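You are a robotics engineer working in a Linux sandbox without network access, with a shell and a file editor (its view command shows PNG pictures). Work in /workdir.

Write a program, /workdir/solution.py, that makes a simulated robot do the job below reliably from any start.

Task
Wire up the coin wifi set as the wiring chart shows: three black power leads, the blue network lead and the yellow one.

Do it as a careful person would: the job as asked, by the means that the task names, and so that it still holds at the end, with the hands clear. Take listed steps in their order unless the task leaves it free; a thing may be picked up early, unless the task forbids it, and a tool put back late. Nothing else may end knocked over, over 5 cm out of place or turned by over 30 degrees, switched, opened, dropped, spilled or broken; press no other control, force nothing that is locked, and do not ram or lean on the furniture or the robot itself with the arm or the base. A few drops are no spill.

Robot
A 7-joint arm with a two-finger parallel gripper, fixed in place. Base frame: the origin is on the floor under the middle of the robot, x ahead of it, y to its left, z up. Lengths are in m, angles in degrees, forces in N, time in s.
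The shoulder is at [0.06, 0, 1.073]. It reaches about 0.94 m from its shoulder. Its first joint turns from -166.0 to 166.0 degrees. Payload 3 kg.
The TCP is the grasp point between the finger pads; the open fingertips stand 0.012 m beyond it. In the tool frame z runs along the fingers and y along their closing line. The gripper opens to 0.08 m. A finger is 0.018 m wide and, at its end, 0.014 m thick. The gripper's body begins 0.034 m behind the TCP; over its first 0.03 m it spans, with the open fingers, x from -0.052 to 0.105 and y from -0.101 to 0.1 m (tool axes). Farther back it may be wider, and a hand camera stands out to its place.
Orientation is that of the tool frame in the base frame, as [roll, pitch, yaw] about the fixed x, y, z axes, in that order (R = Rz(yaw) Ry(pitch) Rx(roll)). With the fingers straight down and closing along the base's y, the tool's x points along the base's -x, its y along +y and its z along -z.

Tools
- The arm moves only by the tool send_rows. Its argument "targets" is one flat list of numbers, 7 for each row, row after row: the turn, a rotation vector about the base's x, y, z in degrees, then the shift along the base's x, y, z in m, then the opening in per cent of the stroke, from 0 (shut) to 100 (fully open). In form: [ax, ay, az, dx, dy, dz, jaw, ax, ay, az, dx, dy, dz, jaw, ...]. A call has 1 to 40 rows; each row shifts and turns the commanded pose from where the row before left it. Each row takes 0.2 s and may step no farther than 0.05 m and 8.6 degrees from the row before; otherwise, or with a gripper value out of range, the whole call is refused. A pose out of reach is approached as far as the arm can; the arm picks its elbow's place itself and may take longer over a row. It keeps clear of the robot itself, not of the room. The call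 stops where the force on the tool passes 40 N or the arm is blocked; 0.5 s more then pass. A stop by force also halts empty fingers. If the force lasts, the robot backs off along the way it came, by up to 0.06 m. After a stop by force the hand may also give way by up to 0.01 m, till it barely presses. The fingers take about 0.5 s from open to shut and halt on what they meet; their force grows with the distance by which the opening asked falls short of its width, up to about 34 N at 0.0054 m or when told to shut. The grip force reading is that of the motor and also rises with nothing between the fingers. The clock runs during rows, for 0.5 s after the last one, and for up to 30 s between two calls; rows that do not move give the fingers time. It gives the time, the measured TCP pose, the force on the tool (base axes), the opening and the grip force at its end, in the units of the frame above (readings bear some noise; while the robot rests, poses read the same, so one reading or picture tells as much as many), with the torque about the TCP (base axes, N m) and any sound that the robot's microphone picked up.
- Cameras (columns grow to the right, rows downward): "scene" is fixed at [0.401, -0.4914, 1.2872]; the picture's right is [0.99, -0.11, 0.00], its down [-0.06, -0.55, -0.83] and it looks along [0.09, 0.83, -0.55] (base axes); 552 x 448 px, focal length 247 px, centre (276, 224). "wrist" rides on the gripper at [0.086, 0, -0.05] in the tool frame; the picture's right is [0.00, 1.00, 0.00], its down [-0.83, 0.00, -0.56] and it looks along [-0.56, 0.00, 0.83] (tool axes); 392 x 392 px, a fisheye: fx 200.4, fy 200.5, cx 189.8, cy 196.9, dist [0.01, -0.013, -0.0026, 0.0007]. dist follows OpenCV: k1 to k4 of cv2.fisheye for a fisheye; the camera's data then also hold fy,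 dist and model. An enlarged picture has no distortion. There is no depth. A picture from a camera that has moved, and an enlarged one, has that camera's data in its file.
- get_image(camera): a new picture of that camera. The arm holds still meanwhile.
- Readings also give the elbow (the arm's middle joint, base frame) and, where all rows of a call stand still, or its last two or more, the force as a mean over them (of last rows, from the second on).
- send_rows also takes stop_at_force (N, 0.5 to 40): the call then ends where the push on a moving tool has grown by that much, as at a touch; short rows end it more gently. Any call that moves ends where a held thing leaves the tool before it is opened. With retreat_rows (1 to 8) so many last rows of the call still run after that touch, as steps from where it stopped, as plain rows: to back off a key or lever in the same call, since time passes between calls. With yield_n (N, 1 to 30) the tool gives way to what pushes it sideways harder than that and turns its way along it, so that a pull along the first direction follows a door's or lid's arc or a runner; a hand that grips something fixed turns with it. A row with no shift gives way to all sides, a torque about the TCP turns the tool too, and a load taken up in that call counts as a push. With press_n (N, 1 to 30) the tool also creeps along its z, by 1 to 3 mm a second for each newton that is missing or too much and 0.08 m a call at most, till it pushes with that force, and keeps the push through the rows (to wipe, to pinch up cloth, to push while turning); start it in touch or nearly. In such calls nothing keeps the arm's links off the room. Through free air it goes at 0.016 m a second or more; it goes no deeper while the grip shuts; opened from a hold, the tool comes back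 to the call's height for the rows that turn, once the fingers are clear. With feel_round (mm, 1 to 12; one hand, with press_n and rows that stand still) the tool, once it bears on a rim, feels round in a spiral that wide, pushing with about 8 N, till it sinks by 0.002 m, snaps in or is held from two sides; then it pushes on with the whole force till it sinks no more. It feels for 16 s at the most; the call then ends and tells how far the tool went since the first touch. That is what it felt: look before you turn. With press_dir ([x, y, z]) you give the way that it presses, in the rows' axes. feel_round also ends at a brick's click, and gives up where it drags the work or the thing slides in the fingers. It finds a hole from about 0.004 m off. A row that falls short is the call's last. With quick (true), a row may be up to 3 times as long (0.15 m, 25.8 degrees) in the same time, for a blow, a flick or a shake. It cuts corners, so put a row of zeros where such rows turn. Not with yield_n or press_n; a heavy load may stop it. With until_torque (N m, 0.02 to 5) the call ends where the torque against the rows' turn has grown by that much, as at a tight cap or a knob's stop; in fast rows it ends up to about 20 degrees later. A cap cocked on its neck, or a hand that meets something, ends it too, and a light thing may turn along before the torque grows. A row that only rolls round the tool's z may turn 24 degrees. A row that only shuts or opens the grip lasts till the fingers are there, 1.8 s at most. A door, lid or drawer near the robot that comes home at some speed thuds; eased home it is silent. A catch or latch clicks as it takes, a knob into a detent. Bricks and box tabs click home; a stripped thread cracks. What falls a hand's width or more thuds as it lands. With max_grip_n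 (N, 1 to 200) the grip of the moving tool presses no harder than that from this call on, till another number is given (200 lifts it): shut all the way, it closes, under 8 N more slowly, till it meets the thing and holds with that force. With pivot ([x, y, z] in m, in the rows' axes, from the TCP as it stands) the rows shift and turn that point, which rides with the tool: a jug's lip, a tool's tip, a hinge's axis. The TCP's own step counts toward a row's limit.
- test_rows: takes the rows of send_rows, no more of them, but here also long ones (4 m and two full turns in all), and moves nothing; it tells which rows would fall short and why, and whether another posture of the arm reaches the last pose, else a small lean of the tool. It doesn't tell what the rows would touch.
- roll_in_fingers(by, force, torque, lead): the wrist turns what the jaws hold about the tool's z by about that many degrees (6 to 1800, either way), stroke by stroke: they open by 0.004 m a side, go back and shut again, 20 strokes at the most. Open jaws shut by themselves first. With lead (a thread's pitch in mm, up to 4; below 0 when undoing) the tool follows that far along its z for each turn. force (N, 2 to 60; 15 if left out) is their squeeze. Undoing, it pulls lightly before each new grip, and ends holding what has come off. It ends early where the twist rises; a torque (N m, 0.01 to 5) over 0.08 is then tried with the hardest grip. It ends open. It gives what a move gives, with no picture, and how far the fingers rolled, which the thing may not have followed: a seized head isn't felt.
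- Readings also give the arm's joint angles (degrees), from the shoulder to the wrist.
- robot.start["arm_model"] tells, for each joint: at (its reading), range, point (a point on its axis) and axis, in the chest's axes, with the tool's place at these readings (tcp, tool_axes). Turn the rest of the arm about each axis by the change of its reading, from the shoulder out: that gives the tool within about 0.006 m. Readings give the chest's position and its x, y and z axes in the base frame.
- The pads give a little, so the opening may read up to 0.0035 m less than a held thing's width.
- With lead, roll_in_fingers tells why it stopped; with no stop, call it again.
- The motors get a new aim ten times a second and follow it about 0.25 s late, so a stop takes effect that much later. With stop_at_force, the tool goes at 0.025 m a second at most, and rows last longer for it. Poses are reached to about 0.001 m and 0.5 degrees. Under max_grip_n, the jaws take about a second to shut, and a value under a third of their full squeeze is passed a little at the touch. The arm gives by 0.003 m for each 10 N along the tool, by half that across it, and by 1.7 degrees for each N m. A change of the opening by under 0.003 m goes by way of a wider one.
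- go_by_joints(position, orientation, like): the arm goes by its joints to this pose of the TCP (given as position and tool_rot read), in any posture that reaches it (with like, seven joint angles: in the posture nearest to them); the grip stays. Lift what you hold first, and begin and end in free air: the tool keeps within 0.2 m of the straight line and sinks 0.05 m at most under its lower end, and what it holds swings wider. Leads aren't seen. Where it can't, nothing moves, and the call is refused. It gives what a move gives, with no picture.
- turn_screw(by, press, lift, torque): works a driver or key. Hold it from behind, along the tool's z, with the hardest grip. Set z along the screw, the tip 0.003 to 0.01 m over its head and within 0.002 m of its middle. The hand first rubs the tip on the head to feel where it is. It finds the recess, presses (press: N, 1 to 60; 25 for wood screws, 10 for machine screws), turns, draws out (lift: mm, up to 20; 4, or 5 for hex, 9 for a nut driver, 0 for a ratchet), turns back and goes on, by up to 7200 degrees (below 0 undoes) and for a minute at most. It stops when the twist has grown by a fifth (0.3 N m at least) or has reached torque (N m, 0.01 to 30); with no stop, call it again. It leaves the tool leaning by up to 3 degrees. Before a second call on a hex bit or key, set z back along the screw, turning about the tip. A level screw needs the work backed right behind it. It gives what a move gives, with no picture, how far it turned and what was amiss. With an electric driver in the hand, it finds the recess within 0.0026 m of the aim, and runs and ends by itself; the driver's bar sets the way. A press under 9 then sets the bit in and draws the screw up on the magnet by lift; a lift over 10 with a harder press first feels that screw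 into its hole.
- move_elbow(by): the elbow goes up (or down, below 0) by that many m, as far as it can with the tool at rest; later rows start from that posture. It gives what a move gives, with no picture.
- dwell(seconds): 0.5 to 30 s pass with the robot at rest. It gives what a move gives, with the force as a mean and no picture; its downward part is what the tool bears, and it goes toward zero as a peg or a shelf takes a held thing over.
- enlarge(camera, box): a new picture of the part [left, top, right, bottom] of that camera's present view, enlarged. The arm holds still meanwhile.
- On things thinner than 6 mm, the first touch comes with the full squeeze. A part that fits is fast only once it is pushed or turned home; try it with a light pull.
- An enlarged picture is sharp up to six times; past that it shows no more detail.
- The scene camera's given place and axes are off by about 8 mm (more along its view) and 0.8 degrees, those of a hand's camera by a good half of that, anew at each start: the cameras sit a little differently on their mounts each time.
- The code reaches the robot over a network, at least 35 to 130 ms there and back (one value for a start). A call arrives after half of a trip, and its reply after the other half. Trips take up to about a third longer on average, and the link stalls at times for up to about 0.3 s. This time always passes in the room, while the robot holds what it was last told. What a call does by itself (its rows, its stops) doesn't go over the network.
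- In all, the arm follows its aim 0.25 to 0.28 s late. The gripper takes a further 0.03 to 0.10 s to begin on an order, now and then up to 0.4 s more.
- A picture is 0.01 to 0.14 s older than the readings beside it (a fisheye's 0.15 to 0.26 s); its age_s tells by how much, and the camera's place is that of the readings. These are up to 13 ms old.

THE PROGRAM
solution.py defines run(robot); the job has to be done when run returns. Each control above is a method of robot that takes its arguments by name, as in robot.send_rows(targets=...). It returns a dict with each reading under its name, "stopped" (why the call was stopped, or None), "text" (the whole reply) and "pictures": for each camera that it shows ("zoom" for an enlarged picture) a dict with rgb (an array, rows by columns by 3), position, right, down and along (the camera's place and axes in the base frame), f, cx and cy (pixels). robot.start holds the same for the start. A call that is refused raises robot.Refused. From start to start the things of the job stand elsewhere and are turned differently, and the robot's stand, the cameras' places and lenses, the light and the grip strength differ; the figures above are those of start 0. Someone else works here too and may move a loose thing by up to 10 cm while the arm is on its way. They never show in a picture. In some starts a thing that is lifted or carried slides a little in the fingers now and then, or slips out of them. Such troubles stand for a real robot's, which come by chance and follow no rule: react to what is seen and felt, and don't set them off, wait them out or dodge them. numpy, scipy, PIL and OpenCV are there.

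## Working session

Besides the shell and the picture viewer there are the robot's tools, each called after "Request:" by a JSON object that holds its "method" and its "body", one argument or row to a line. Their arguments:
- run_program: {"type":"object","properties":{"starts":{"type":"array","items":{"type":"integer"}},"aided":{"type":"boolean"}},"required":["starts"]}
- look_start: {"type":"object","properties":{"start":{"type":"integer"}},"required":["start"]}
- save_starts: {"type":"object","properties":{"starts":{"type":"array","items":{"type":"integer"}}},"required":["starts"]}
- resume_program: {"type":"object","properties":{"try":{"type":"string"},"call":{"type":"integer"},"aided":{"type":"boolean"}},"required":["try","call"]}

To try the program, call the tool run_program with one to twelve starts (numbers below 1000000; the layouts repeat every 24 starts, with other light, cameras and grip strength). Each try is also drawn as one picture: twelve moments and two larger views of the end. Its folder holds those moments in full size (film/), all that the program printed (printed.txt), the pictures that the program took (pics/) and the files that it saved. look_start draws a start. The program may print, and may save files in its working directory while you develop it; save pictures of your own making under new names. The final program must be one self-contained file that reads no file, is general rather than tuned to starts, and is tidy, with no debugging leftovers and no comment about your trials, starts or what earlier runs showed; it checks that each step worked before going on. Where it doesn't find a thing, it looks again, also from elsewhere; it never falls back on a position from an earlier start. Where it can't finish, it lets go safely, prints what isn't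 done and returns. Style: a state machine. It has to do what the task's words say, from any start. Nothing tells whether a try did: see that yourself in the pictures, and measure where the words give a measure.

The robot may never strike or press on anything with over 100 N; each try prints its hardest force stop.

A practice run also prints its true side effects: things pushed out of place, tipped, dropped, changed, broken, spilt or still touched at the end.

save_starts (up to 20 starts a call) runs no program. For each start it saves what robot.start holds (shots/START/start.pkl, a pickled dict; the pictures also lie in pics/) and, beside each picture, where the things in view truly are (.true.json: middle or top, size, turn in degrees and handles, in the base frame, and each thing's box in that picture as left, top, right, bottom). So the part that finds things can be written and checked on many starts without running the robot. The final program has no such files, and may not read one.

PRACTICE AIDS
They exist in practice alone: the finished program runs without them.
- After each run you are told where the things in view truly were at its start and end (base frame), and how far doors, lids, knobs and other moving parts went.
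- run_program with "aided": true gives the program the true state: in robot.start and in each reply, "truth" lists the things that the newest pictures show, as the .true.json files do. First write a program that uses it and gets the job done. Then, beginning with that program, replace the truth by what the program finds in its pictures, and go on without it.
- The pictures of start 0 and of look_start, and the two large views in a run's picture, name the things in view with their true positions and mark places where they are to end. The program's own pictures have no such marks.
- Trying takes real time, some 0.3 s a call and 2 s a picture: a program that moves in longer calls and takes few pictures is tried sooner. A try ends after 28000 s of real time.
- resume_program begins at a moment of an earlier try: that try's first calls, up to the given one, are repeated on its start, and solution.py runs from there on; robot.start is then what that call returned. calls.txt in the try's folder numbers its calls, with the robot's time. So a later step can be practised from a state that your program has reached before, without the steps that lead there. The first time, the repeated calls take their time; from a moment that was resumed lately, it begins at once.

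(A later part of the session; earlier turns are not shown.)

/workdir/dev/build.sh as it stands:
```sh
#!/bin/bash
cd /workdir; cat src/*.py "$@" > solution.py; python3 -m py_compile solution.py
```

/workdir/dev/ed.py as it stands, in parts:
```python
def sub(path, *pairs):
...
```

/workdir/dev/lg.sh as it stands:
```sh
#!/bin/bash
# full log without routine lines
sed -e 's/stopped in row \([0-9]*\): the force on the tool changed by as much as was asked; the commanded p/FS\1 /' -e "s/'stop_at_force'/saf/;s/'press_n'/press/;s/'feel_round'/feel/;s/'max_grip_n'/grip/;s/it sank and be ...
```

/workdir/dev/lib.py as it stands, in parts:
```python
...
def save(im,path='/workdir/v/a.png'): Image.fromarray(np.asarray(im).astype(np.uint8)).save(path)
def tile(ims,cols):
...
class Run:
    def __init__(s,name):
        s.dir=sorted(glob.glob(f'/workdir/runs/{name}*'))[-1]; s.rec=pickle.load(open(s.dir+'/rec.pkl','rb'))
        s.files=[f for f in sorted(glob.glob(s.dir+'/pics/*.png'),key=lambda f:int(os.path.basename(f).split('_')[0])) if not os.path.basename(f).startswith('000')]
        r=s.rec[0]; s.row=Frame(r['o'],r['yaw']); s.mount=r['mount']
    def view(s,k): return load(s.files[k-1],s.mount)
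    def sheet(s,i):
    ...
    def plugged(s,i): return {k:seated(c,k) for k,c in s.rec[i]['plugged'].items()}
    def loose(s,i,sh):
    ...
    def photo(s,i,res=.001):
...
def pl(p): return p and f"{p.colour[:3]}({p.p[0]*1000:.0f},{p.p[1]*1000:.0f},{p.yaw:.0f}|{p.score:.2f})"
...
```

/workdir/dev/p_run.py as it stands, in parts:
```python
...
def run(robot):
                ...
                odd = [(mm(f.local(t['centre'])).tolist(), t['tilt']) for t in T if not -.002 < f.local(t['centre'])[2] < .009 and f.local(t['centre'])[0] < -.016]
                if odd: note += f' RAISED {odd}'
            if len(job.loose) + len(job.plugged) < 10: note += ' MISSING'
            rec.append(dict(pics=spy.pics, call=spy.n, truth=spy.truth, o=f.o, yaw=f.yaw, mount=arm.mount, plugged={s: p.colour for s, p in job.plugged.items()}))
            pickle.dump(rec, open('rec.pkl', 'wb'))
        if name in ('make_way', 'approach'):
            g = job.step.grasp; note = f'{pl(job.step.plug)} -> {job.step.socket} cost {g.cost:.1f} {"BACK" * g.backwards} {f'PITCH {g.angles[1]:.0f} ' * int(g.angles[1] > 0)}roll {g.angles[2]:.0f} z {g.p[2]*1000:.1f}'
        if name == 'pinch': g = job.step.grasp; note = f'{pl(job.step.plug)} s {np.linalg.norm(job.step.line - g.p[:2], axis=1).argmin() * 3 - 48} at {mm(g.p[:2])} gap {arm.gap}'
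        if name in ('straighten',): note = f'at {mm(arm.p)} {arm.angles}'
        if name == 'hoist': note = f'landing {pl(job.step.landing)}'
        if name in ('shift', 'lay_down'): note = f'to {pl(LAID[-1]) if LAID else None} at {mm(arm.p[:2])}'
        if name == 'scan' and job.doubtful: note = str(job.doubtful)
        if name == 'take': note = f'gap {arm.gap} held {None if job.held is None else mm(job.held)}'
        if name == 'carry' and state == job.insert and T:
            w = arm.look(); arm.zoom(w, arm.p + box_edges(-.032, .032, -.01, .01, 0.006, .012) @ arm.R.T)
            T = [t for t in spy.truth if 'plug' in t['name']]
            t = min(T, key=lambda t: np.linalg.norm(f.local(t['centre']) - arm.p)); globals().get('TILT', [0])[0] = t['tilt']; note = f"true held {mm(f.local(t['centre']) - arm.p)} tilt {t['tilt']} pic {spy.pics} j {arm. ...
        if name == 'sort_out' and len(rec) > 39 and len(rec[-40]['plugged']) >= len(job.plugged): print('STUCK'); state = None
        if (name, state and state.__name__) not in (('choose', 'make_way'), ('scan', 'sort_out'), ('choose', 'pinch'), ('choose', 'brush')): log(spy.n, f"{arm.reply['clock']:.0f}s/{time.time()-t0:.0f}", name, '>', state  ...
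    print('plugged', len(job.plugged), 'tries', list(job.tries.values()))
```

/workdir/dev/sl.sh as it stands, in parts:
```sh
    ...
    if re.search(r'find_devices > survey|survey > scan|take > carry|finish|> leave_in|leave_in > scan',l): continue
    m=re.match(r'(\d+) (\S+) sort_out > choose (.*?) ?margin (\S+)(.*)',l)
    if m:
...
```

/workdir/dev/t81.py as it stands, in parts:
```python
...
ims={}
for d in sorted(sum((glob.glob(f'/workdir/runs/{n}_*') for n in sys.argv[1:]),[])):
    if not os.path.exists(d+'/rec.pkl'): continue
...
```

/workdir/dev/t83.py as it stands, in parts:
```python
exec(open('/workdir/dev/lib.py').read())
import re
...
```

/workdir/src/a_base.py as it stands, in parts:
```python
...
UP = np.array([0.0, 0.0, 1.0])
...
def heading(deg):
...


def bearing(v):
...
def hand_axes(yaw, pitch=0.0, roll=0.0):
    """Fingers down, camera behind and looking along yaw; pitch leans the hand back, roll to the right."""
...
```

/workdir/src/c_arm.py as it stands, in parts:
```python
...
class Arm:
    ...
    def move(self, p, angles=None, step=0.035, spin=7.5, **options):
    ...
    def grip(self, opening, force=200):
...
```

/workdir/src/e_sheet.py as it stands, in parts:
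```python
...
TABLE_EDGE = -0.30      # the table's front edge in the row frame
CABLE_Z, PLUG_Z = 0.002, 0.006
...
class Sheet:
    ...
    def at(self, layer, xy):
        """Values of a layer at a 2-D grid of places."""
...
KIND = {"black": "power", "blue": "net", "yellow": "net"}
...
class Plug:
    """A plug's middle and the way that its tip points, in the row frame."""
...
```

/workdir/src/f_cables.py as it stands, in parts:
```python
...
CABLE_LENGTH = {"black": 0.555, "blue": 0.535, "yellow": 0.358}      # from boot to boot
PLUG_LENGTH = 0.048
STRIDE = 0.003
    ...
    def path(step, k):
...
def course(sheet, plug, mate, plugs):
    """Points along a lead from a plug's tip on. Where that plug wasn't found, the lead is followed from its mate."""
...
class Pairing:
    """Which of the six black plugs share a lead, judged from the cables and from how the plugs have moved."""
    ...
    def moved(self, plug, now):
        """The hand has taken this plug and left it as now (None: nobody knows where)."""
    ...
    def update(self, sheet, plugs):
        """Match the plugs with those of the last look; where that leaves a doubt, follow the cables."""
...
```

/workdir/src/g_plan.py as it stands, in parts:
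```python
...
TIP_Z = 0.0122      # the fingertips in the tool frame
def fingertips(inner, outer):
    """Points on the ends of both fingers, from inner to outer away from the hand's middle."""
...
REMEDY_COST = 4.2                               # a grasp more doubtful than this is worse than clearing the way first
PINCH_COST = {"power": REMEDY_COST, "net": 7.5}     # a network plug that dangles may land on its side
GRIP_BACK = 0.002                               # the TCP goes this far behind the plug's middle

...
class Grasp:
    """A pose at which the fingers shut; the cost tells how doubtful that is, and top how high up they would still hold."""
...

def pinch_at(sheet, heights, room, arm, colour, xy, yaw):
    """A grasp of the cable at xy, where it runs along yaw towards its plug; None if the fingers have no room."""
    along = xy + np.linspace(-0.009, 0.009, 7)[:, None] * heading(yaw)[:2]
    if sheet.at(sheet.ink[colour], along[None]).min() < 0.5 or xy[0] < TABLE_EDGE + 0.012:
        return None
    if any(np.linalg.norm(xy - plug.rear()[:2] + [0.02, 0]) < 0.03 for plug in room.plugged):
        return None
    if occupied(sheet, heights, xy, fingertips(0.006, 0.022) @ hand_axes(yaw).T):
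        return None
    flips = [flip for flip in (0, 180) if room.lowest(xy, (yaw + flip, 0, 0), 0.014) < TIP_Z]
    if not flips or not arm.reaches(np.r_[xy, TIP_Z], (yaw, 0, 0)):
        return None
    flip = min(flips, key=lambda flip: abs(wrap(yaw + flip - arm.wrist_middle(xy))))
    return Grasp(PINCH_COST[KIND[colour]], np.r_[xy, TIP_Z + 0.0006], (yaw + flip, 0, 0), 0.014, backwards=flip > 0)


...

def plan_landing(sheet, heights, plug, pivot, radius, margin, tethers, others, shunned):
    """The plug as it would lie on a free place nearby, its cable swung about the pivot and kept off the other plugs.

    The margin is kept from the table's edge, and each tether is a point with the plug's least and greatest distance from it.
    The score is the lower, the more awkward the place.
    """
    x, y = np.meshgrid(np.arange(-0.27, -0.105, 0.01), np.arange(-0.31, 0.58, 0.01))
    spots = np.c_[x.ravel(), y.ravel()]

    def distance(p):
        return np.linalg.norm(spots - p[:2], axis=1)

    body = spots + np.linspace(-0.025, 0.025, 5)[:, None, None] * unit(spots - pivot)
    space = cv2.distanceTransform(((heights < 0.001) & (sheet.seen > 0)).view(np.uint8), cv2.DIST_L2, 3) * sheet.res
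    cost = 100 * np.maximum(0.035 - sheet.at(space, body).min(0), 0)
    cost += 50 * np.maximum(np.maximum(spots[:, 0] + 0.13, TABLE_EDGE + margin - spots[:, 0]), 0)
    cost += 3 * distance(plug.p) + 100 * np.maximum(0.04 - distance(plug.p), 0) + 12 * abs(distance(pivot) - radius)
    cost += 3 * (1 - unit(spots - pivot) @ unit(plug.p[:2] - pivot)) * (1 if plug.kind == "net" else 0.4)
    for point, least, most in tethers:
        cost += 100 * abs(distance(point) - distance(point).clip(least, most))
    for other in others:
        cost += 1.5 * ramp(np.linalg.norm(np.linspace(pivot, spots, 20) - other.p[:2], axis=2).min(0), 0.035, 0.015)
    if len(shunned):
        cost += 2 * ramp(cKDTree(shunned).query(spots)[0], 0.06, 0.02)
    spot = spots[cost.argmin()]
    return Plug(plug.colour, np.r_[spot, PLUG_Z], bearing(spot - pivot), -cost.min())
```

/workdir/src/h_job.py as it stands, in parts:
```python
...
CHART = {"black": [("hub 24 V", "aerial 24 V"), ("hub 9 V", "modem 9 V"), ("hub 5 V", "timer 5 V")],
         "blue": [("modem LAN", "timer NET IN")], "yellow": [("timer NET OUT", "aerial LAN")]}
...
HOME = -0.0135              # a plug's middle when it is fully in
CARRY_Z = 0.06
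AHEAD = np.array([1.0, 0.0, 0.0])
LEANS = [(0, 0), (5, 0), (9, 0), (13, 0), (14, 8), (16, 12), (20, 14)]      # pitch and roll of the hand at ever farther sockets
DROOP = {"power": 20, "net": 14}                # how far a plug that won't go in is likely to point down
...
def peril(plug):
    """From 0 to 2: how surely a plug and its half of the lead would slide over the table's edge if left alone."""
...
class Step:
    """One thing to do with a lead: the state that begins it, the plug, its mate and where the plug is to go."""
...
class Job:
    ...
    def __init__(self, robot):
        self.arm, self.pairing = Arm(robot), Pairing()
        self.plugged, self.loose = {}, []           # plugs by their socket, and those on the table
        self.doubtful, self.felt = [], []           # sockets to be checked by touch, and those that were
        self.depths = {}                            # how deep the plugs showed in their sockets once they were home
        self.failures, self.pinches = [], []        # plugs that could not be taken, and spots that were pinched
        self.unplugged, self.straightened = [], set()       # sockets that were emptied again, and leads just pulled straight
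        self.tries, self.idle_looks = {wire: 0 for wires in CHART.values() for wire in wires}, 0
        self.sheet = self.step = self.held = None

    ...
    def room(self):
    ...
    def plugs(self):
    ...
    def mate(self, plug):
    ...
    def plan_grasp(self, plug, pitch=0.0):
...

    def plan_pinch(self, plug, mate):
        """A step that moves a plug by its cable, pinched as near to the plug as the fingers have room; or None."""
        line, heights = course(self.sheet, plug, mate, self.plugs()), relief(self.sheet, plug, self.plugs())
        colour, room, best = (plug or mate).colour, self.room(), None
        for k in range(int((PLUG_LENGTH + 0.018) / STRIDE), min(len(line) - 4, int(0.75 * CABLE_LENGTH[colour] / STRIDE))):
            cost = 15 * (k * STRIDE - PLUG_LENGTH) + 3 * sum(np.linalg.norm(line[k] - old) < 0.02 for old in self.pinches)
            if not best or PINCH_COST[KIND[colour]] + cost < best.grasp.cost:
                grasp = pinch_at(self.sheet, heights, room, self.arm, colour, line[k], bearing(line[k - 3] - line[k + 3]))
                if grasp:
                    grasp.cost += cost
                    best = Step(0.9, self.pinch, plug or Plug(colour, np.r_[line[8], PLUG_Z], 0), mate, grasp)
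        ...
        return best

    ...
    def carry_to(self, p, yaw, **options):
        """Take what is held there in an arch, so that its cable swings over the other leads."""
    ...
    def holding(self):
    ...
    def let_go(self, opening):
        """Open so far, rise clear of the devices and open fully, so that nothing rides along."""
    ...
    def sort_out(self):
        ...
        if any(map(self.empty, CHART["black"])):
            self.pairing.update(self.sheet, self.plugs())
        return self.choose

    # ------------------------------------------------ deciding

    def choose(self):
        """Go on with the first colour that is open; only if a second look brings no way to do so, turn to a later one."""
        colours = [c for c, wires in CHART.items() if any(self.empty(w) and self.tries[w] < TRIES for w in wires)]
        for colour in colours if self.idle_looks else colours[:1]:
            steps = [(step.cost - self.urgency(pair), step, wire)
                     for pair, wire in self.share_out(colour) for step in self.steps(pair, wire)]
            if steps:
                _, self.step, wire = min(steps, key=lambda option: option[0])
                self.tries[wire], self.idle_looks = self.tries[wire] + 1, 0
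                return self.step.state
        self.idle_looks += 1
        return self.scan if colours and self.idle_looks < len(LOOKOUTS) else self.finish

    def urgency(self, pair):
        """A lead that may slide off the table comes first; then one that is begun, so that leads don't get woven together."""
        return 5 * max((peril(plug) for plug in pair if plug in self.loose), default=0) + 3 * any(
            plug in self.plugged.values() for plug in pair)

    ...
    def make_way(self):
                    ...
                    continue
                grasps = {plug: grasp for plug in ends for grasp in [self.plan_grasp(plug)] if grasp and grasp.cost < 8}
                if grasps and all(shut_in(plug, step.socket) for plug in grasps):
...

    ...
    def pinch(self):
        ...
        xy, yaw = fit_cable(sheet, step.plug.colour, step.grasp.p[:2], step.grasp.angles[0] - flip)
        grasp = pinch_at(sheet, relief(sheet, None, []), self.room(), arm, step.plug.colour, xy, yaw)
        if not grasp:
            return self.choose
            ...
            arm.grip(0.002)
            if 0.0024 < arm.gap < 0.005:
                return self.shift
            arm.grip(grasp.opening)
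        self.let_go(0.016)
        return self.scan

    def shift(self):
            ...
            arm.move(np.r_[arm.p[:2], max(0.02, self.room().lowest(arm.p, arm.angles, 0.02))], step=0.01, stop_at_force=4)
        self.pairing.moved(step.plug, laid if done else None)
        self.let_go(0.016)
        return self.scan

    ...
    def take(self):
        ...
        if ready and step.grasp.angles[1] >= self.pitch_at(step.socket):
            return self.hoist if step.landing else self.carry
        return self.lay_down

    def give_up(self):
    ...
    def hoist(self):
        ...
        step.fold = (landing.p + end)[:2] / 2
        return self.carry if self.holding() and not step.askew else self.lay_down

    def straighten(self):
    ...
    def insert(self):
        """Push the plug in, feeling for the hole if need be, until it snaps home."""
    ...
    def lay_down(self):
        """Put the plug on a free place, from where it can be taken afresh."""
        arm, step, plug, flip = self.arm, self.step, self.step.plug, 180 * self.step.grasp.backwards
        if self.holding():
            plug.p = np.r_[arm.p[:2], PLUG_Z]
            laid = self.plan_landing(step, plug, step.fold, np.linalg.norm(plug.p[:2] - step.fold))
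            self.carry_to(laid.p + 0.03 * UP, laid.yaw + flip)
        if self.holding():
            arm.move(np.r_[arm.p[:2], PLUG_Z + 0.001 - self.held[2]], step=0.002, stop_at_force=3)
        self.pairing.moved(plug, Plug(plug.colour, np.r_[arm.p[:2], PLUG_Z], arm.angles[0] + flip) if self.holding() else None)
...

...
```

```bash
cd /workdir && cp -r src old/src_k && cat dev/ed.py && cat > /tmp/e1.py <<'E'
import sys; sys.path.insert(0,'/workdir/dev')
from ed import sub
sub('/workdir/src/g_plan.py',
('''def pinch_at(sheet, heights, room, arm, colour, xy, yaw):
    """A grasp of the cable at xy, where it runs along yaw towards its plug; None if the fingers have no room."""''',
'''def pinch_at(sheet, heights, room, arm, colour, xy, yaw, opening):
    """A grasp of the cable at xy, where it runs along yaw towards its plug; None if the fingers have no room."""'''),
('''fingertips(0.006, 0.022) @ hand_axes(yaw).T):''','''fingertips(opening / 2 - 0.001, opening / 2 + 0.015) @ hand_axes(yaw).T):'''),
('''(yaw + flip, 0, 0), 0.014) < TIP_Z]''','''(yaw + flip, 0, 0), opening) < TIP_Z]'''),
('''    return Grasp(PINCH_COST[KIND[colour]], np.r_[xy, TIP_Z + 0.0006], (yaw + flip, 0, 0), 0.014, backwards=flip > 0)''',
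'''    cost = PINCH_COST[KIND[colour]] + PINCHES[opening]
    return Grasp(cost, np.r_[xy, TIP_Z + 0.0006], (yaw + flip, 0, 0), opening, backwards=flip > 0)'''),
('''GRIP_BACK = 0.002 ''','''PINCHES = {0.014: 0, 0.034: 12, 0.05: 15}       # what each opening adds to that: a wide one gathers up other cables too
GRIP_BACK = 0.002 '''),
('''def plan_landing(sheet, heights, plug,''','''def plan_strip(sheet, colour, span):
    """Where the right-hand plug of a lead would lie if that were drawn out along the row, well away from the other leads."""
    others = np.max([ink for name, ink in sheet.ink.items() if name != colour], axis=0)
    space = cv2.distanceTransform((others < 0.5).view(np.uint8), cv2.DIST_L2, 3) * sheet.res
    xs = np.arange(TABLE_EDGE + 0.055, -0.11, 0.01)
    lines = np.array([np.linspace((x0, y), (x1, y + span), 40)
                      for x0, x1, y in itertools.product(xs, xs, np.arange(-0.3, -0.391, -0.015))])
    line = lines[(np.maximum(0.06 - sheet.at(space, lines), 0) ** 3).sum(1).argmin()]
    return Plug(colour, np.r_[line[0], PLUG_Z], bearing(line[0] - line[-1]))


def plan_landing(sheet, heights, plug,'''))
sub('/workdir/src/h_job.py',
('''self.tries, self.idle_looks = {wire: 0 for wires in CHART.values() for wire in wires}, 0
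''','''self.tries = {wire: 0 for wires in CHART.values() for wire in wires}
        self.idle_looks = self.uncoverings = 0
'''),
('''        for k in range(int((PLUG_LENGTH + 0.018) / STRIDE), min(len(line) - 4, int(0.75 * CABLE_LENGTH[colour] / STRIDE))):
            cost = 15 * (k * STRIDE - PLUG_LENGTH) + 3 * sum(np.linalg.norm(line[k] - old) < 0.02 for old in self.pinches)
            if not best or PINCH_COST[KIND[colour]] + cost < best.grasp.cost:
                grasp = pinch_at(self.sheet, heights, room, self.arm, colour, line[k], bearing(line[k - 3] - line[k + 3]))
''','''        spots = range(int((PLUG_LENGTH + 0.018) / STRIDE), min(len(line) - 4, int(0.75 * CABLE_LENGTH[colour] / STRIDE)))
        for opening, k in itertools.product(PINCHES if self.idle_looks else [min(PINCHES)], spots):
            cost = 15 * (k * STRIDE - PLUG_LENGTH) + 3 * sum(np.linalg.norm(line[k] - old) < 0.02 for old in self.pinches)
            if not best or PINCH_COST[KIND[colour]] + PINCHES[opening] + cost < best.grasp.cost:
                yaw = bearing(line[k - 3] - line[k + 3])
                grasp = pinch_at(self.sheet, heights, room, self.arm, colour, line[k], yaw, opening)
'''),
('''            self.pairing.update(self.sheet, self.plugs())
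        return self.choose

    # ------------------------------------------------ deciding
''','''            self.pairing.update(self.sheet, self.plugs())
            return self.uncover
        return self.choose

    # ------------------------------------------------ deciding

    def uncover(self):
        """The short yellow lead would be caught up in a black one that it lies on, so it is first laid aside."""
        pairs = [pair for pair in self.pairs("black") if all(plug in self.loose for plug in pair)]
        if self.uncoverings >= 2 or any(peril(plug) > 0.5 for pair in pairs for plug in pair):
            return self.choose
        lines = (course(self.sheet, *pair, self.plugs()) for pair in pairs)
        if not any(self.sheet.at(self.sheet.ink["yellow"], line[None]).max() > 0.6 for line in lines):
            return self.choose
        grasps = self.grasps([plug for plug in self.loose if plug.colour == "yellow"], REMEDY_COST)
        if not grasps:
            return self.choose
        plug = min(grasps, key=lambda plug: grasps[plug].cost)
        self.step, self.uncoverings = Step(0, None, plug, self.mate(plug), grasps[plug]), self.uncoverings + 1
        self.step.landing = plan_strip(self.sheet, "yellow", CABLE_LENGTH["yellow"] + TRAIL)
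        return self.approach
'''),
('''    def plan_pinch(self, plug, mate):''','''    def grasps(self, plugs, limit):
        """The grasps of those plugs that have one which costs less than the limit."""
        return {plug: grasp for plug in plugs for grasp in [self.plan_grasp(plug)] if grasp and grasp.cost < limit}

    def plan_pinch(self, plug, mate):'''),
('''grasps = {plug: grasp for plug in ends for grasp in [self.plan_grasp(plug)] if grasp and grasp.cost < 8}''','''grasps = self.grasps(ends, 8)'''),
('''self.room(), arm, step.plug.colour, xy, yaw)
''','''self.room(), arm, step.plug.colour, xy, yaw, step.grasp.opening)
'''),
('''            if 0.0024 < arm.gap < 0.005:
                return self.shift
            arm.grip(grasp.opening)
        self.let_go(0.016)
''','''            if 0.0024 < arm.gap < 0.36 * grasp.opening:
                return self.shift
            arm.grip(grasp.opening)
        self.let_go(grasp.opening + 0.002)
'''),
('''        self.pairing.moved(step.plug, laid if done else None)
        self.let_go(0.016)
''','''        self.pairing.moved(step.plug, laid if done else None)
        self.let_go(arm.gap + 0.012)
'''),
('''            return self.hoist if step.landing else self.carry
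        return self.lay_down
''','''            return self.hoist if step.landing else self.carry
        return self.hoist if step.landing and not (step.socket or step.grasp.backwards) else self.lay_down
'''),
('''        return self.carry if self.holding() and not step.askew else self.lay_down
''','''        if step.askew or not self.holding():
            return self.lay_down
        return self.carry if step.socket else self.lay_aside

    def lay_aside(self):
        """Trail the hoisted lead on until it lies straight on its strip of the table."""
        landing, span = self.step.landing, CABLE_LENGTH[self.step.plug.colour] + TRAIL
        end = landing.p - span * heading(landing.yaw) + 0.03 * UP
        return self.put_down if self.arm.move(end, step=0.008, stop_at_force=5) else self.lay_down
'''),
('''        """Put the plug on a free place, from where it can be taken afresh."""
        arm, step, plug, flip = self.arm, self.step, self.step.plug, 180 * self.step.grasp.backwards
        if self.holding():
            plug.p = np.r_[arm.p[:2], PLUG_Z]
            laid = self.plan_landing(step, plug, step.fold, np.linalg.norm(plug.p[:2] - step.fold))
            self.carry_to(laid.p + 0.03 * UP, laid.yaw + flip)
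        if self.holding():
''','''        """Take the plug to a free place, from where it can be taken afresh."""
        step, plug = self.step, self.step.plug
        if self.holding():
            plug.p = np.r_[self.arm.p[:2], PLUG_Z]
            laid = self.plan_landing(step, plug, step.fold, np.linalg.norm(plug.p[:2] - step.fold))
            self.carry_to(laid.p + 0.03 * UP, laid.yaw + 180 * step.grasp.backwards)
        return self.put_down

    def put_down(self):
        arm, plug, flip = self.arm, self.step.plug, 180 * self.step.grasp.backwards
        if self.holding():
'''),
('''CARRY_Z = 0.06
''','''CARRY_Z = 0.06
TRAIL = 0.075               # a hoisted lead lies straight once it is trailed this much farther than its cable is long
'''))
E
python3 /tmp/e1.py && dev/build.sh && cat > dev/t84.py <<'E'
exec(open('/workdir/dev/lib.py').read())
ims=[]; seen=set()
for d in sorted(sum((glob.glob(f'/workdir/runs/{n}_*') for n in sys.argv[1:]),[])):
    if not os.path.exists(d+'/rec.pkl'): continue
    r=Run(os.path.basename(d)); lay=int(d.split('start')[1])%24; out=[]
    for i in (0,1):
        sh=r.sheet(i); L=r.loose(i,sh); P=[*r.plugged(i).values(),*L]; pa=Pairing(); pa.update(sh,P)
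        pairs=[p for p in pa.pairs() if all(q in L for q in p)]
        per=max([peril(q) for p in pairs for q in p],default=0)
        v=[float(sh.at(sh.ink['yellow'],course(sh,*p,P)[None]).max()) for p in pairs]
        out.append((round(float(per),2),np.round(v,2).tolist()))
        if per<=.5:
            if max(v)>.6 and lay not in seen:
                seen.add(lay); s=plan_strip(sh,'yellow',.358+TRAIL); e=s.p-(.358+TRAIL)*heading(s.yaw); im=r.photo(i,.0015).copy()
                px=lambda p:(int((.62-p[1])/.0015),int((.02-p[0])/.0015)); cv2.line(im,px(s.p),px(e),(255,0,0),1); cv2.putText(im,f'L{lay}',(5,20),0,.6,(255,0,0),2); ims.append(im); out.append(pl(s))
            break
    print('L',lay,os.path.basename(d),out,flush=True)
save(tile(ims,2))
E
python3 dev/t84.py 044 045 046 | sort -n -k2
```

```text
def sub(path, *pairs):
    s=open(path).read()
    for a,b in pairs:
        assert s.count(a)==1, (s.count(a), a)
        s=s.replace(a,b)
    open(path,'w').write(s)
def between(path, a, b, new):
    s=open(path).read(); i=s.index(a); j=s.index(b,i+1) if b else len(s)
    open(path,'w').write(s[:i]+new+s[j:])
L 0 045_start72 [(1.87, [1.0, 0.0, 0.0]), (0.0, [1.0, 0.0]), 'yel(-245,-390,-90|0.00)']
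L 1 045_start49 [(0.0, [0.0, 0.0, 0.0])]
L 1 045_start73 [(0.0, [0.0, 0.0, 0.0])]
L 2 045_start74 [(1.22, [0.0, 0.0, 0.0]), (0.0, [0.0, 0.0])]
L 3 045_start75 [(0.0, [0.0, 0.0, 0.0])]
L 4 045_start76 [(0.0, [0.0, 0.0, 0.0])]
L 5 045_start77 [(0.0, [0.0, 0.0, 0.0])]
L 6 046_start78 [(0.0, [0.0, 0.0, 0.0])]
L 7 046_start79 [(0.0, [0.0, 0.0, 0.0])]
L 8 045_start56 [(0.0, [0.0, 0.0, 0.0])]
L 8 046_start80 [(0.0, [0.0, 0.0, 0.0])]
L 9 045_start57 [(0.97, [0.0, 0.0, 0.0]), (0.0, [0.0, 0.0])]
L 9 046_start57 [(0.88, [0.0, 0.0, 0.0]), (0.0, [0.0, 0.0])]
L 9 046_start81 [(0.72, [0.0, 0.0, 0.0]), (0.0, [0.0, 0.0])]
L 10 046_start82 [(1.93, [0.0, 1.0, 0.0]), (0.0, [0.0, 1.0]), 'yel(-245,-390,-90|0.00)']
L 11 046_start83 [(0.0, [1.0, 0.0, 0.0]), 'yel(-245,-390,-90|0.00)']
L 12 044_start60 [(1.98, [0.0, 0.0, 0.0]), (0.0, [0.0, 0.0])]
L 12 046_start84 [(1.96, [0.0, 0.0, 0.0]), (0.0, [0.0, 0.0])]
L 13 044_start61 [(1.85, [0.0, 0.0, 0.0]), (0.0, [0.0, 0.0])]
L 13 046_start85 [(1.85, [0.0, 0.0, 0.0]), (0.0, [0.0, 0.0])]
L 14 044_start62 [(0.0, [0.0, 0.0, 0.0])]
L 14 046_start86 [(0.0, [0.0, 0.0, 0.0])]
L 15 044_start63 [(1.35, [0.0, 0.0, 0.0]), (0.0, [0.0, 0.0])]
L 15 046_start87 [(1.38, [0.0, 0.0, 0.0]), (0.0, [0.0, 0.0])]
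L 16 044_start64 [(0.0, [0.0, 0.0, 0.0])]
L 16 046_start88 [(0.0, [0.0, 0.0, 0.0])]
L 17 044_start65 [(0.0, [1.0, 0.0, 0.0]), 'yel(-245,-390,-90|0.00)']
L 18 044_start66 [(0.0, [0.0, 0.0, 0.0])]
L 18 045_start66 [(0.0, [0.0, 0.0, 0.0])]
L 19 044_start67 [(0.68, [0.0, 0.0, 0.0]), (0.0, [0.0, 0.0])]
L 20 044_start68 [(0.0, [0.0, 0.0, 0.0])]
L 20 045_start68 [(0.0, [0.0, 0.0, 0.0])]
L 21 044_start69 [(1.56, [0.0, 0.0, 0.0]), (1.24, [0.0, 0.0])]
L 22 044_start70 [(1.81, [0.0, 0.0, 0.0]), (0.0, [0.0, 0.0])]
L 23 044_start71 [(1.87, [0.0, 0.0, 0.0]), (1.0, [0.0, 0.0])]
L 23 045_start71 [(1.88, [0.0, 0.0, 0.0]), (1.0, [0.0, 0.0])]
```

View /workdir/v/a.png

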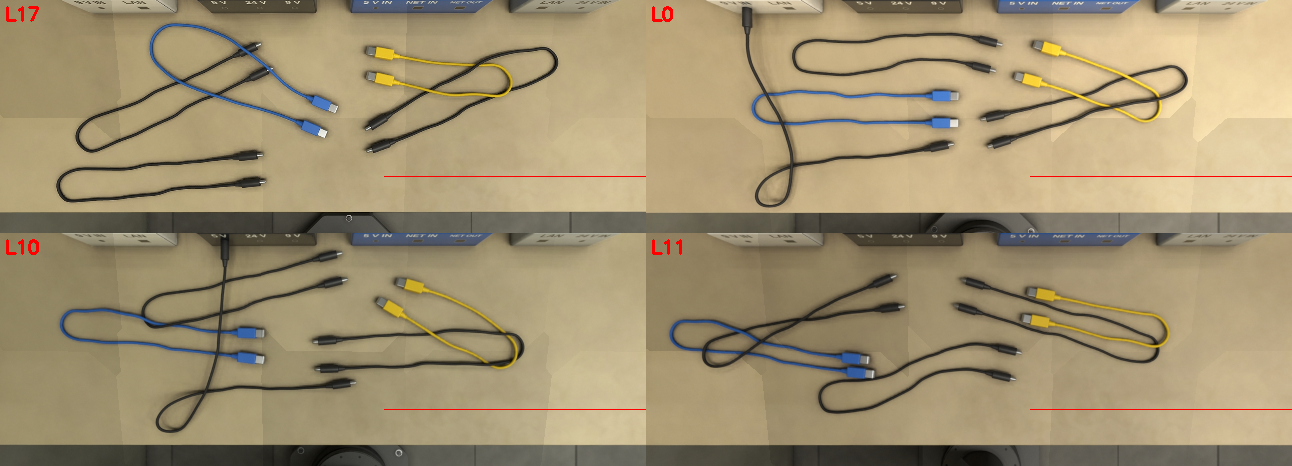

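```bash
cd /workdir && python3 - <<'E'
import sys; sys.path.insert(0,'dev')
from ed import sub
sub('dev/p_run.py',("('choose', 'brush')","('uncover', 'choose')"),("if name in ('straighten',)","if name in ('straighten', 'lay_aside', 'put_down')"))
sub('dev/sl.sh',("sort_out > choose (.*?)","sort_out > \\w+ (.*?)"))
E
dev/build.sh dev/p_run.py
```

```text
(no output)
```

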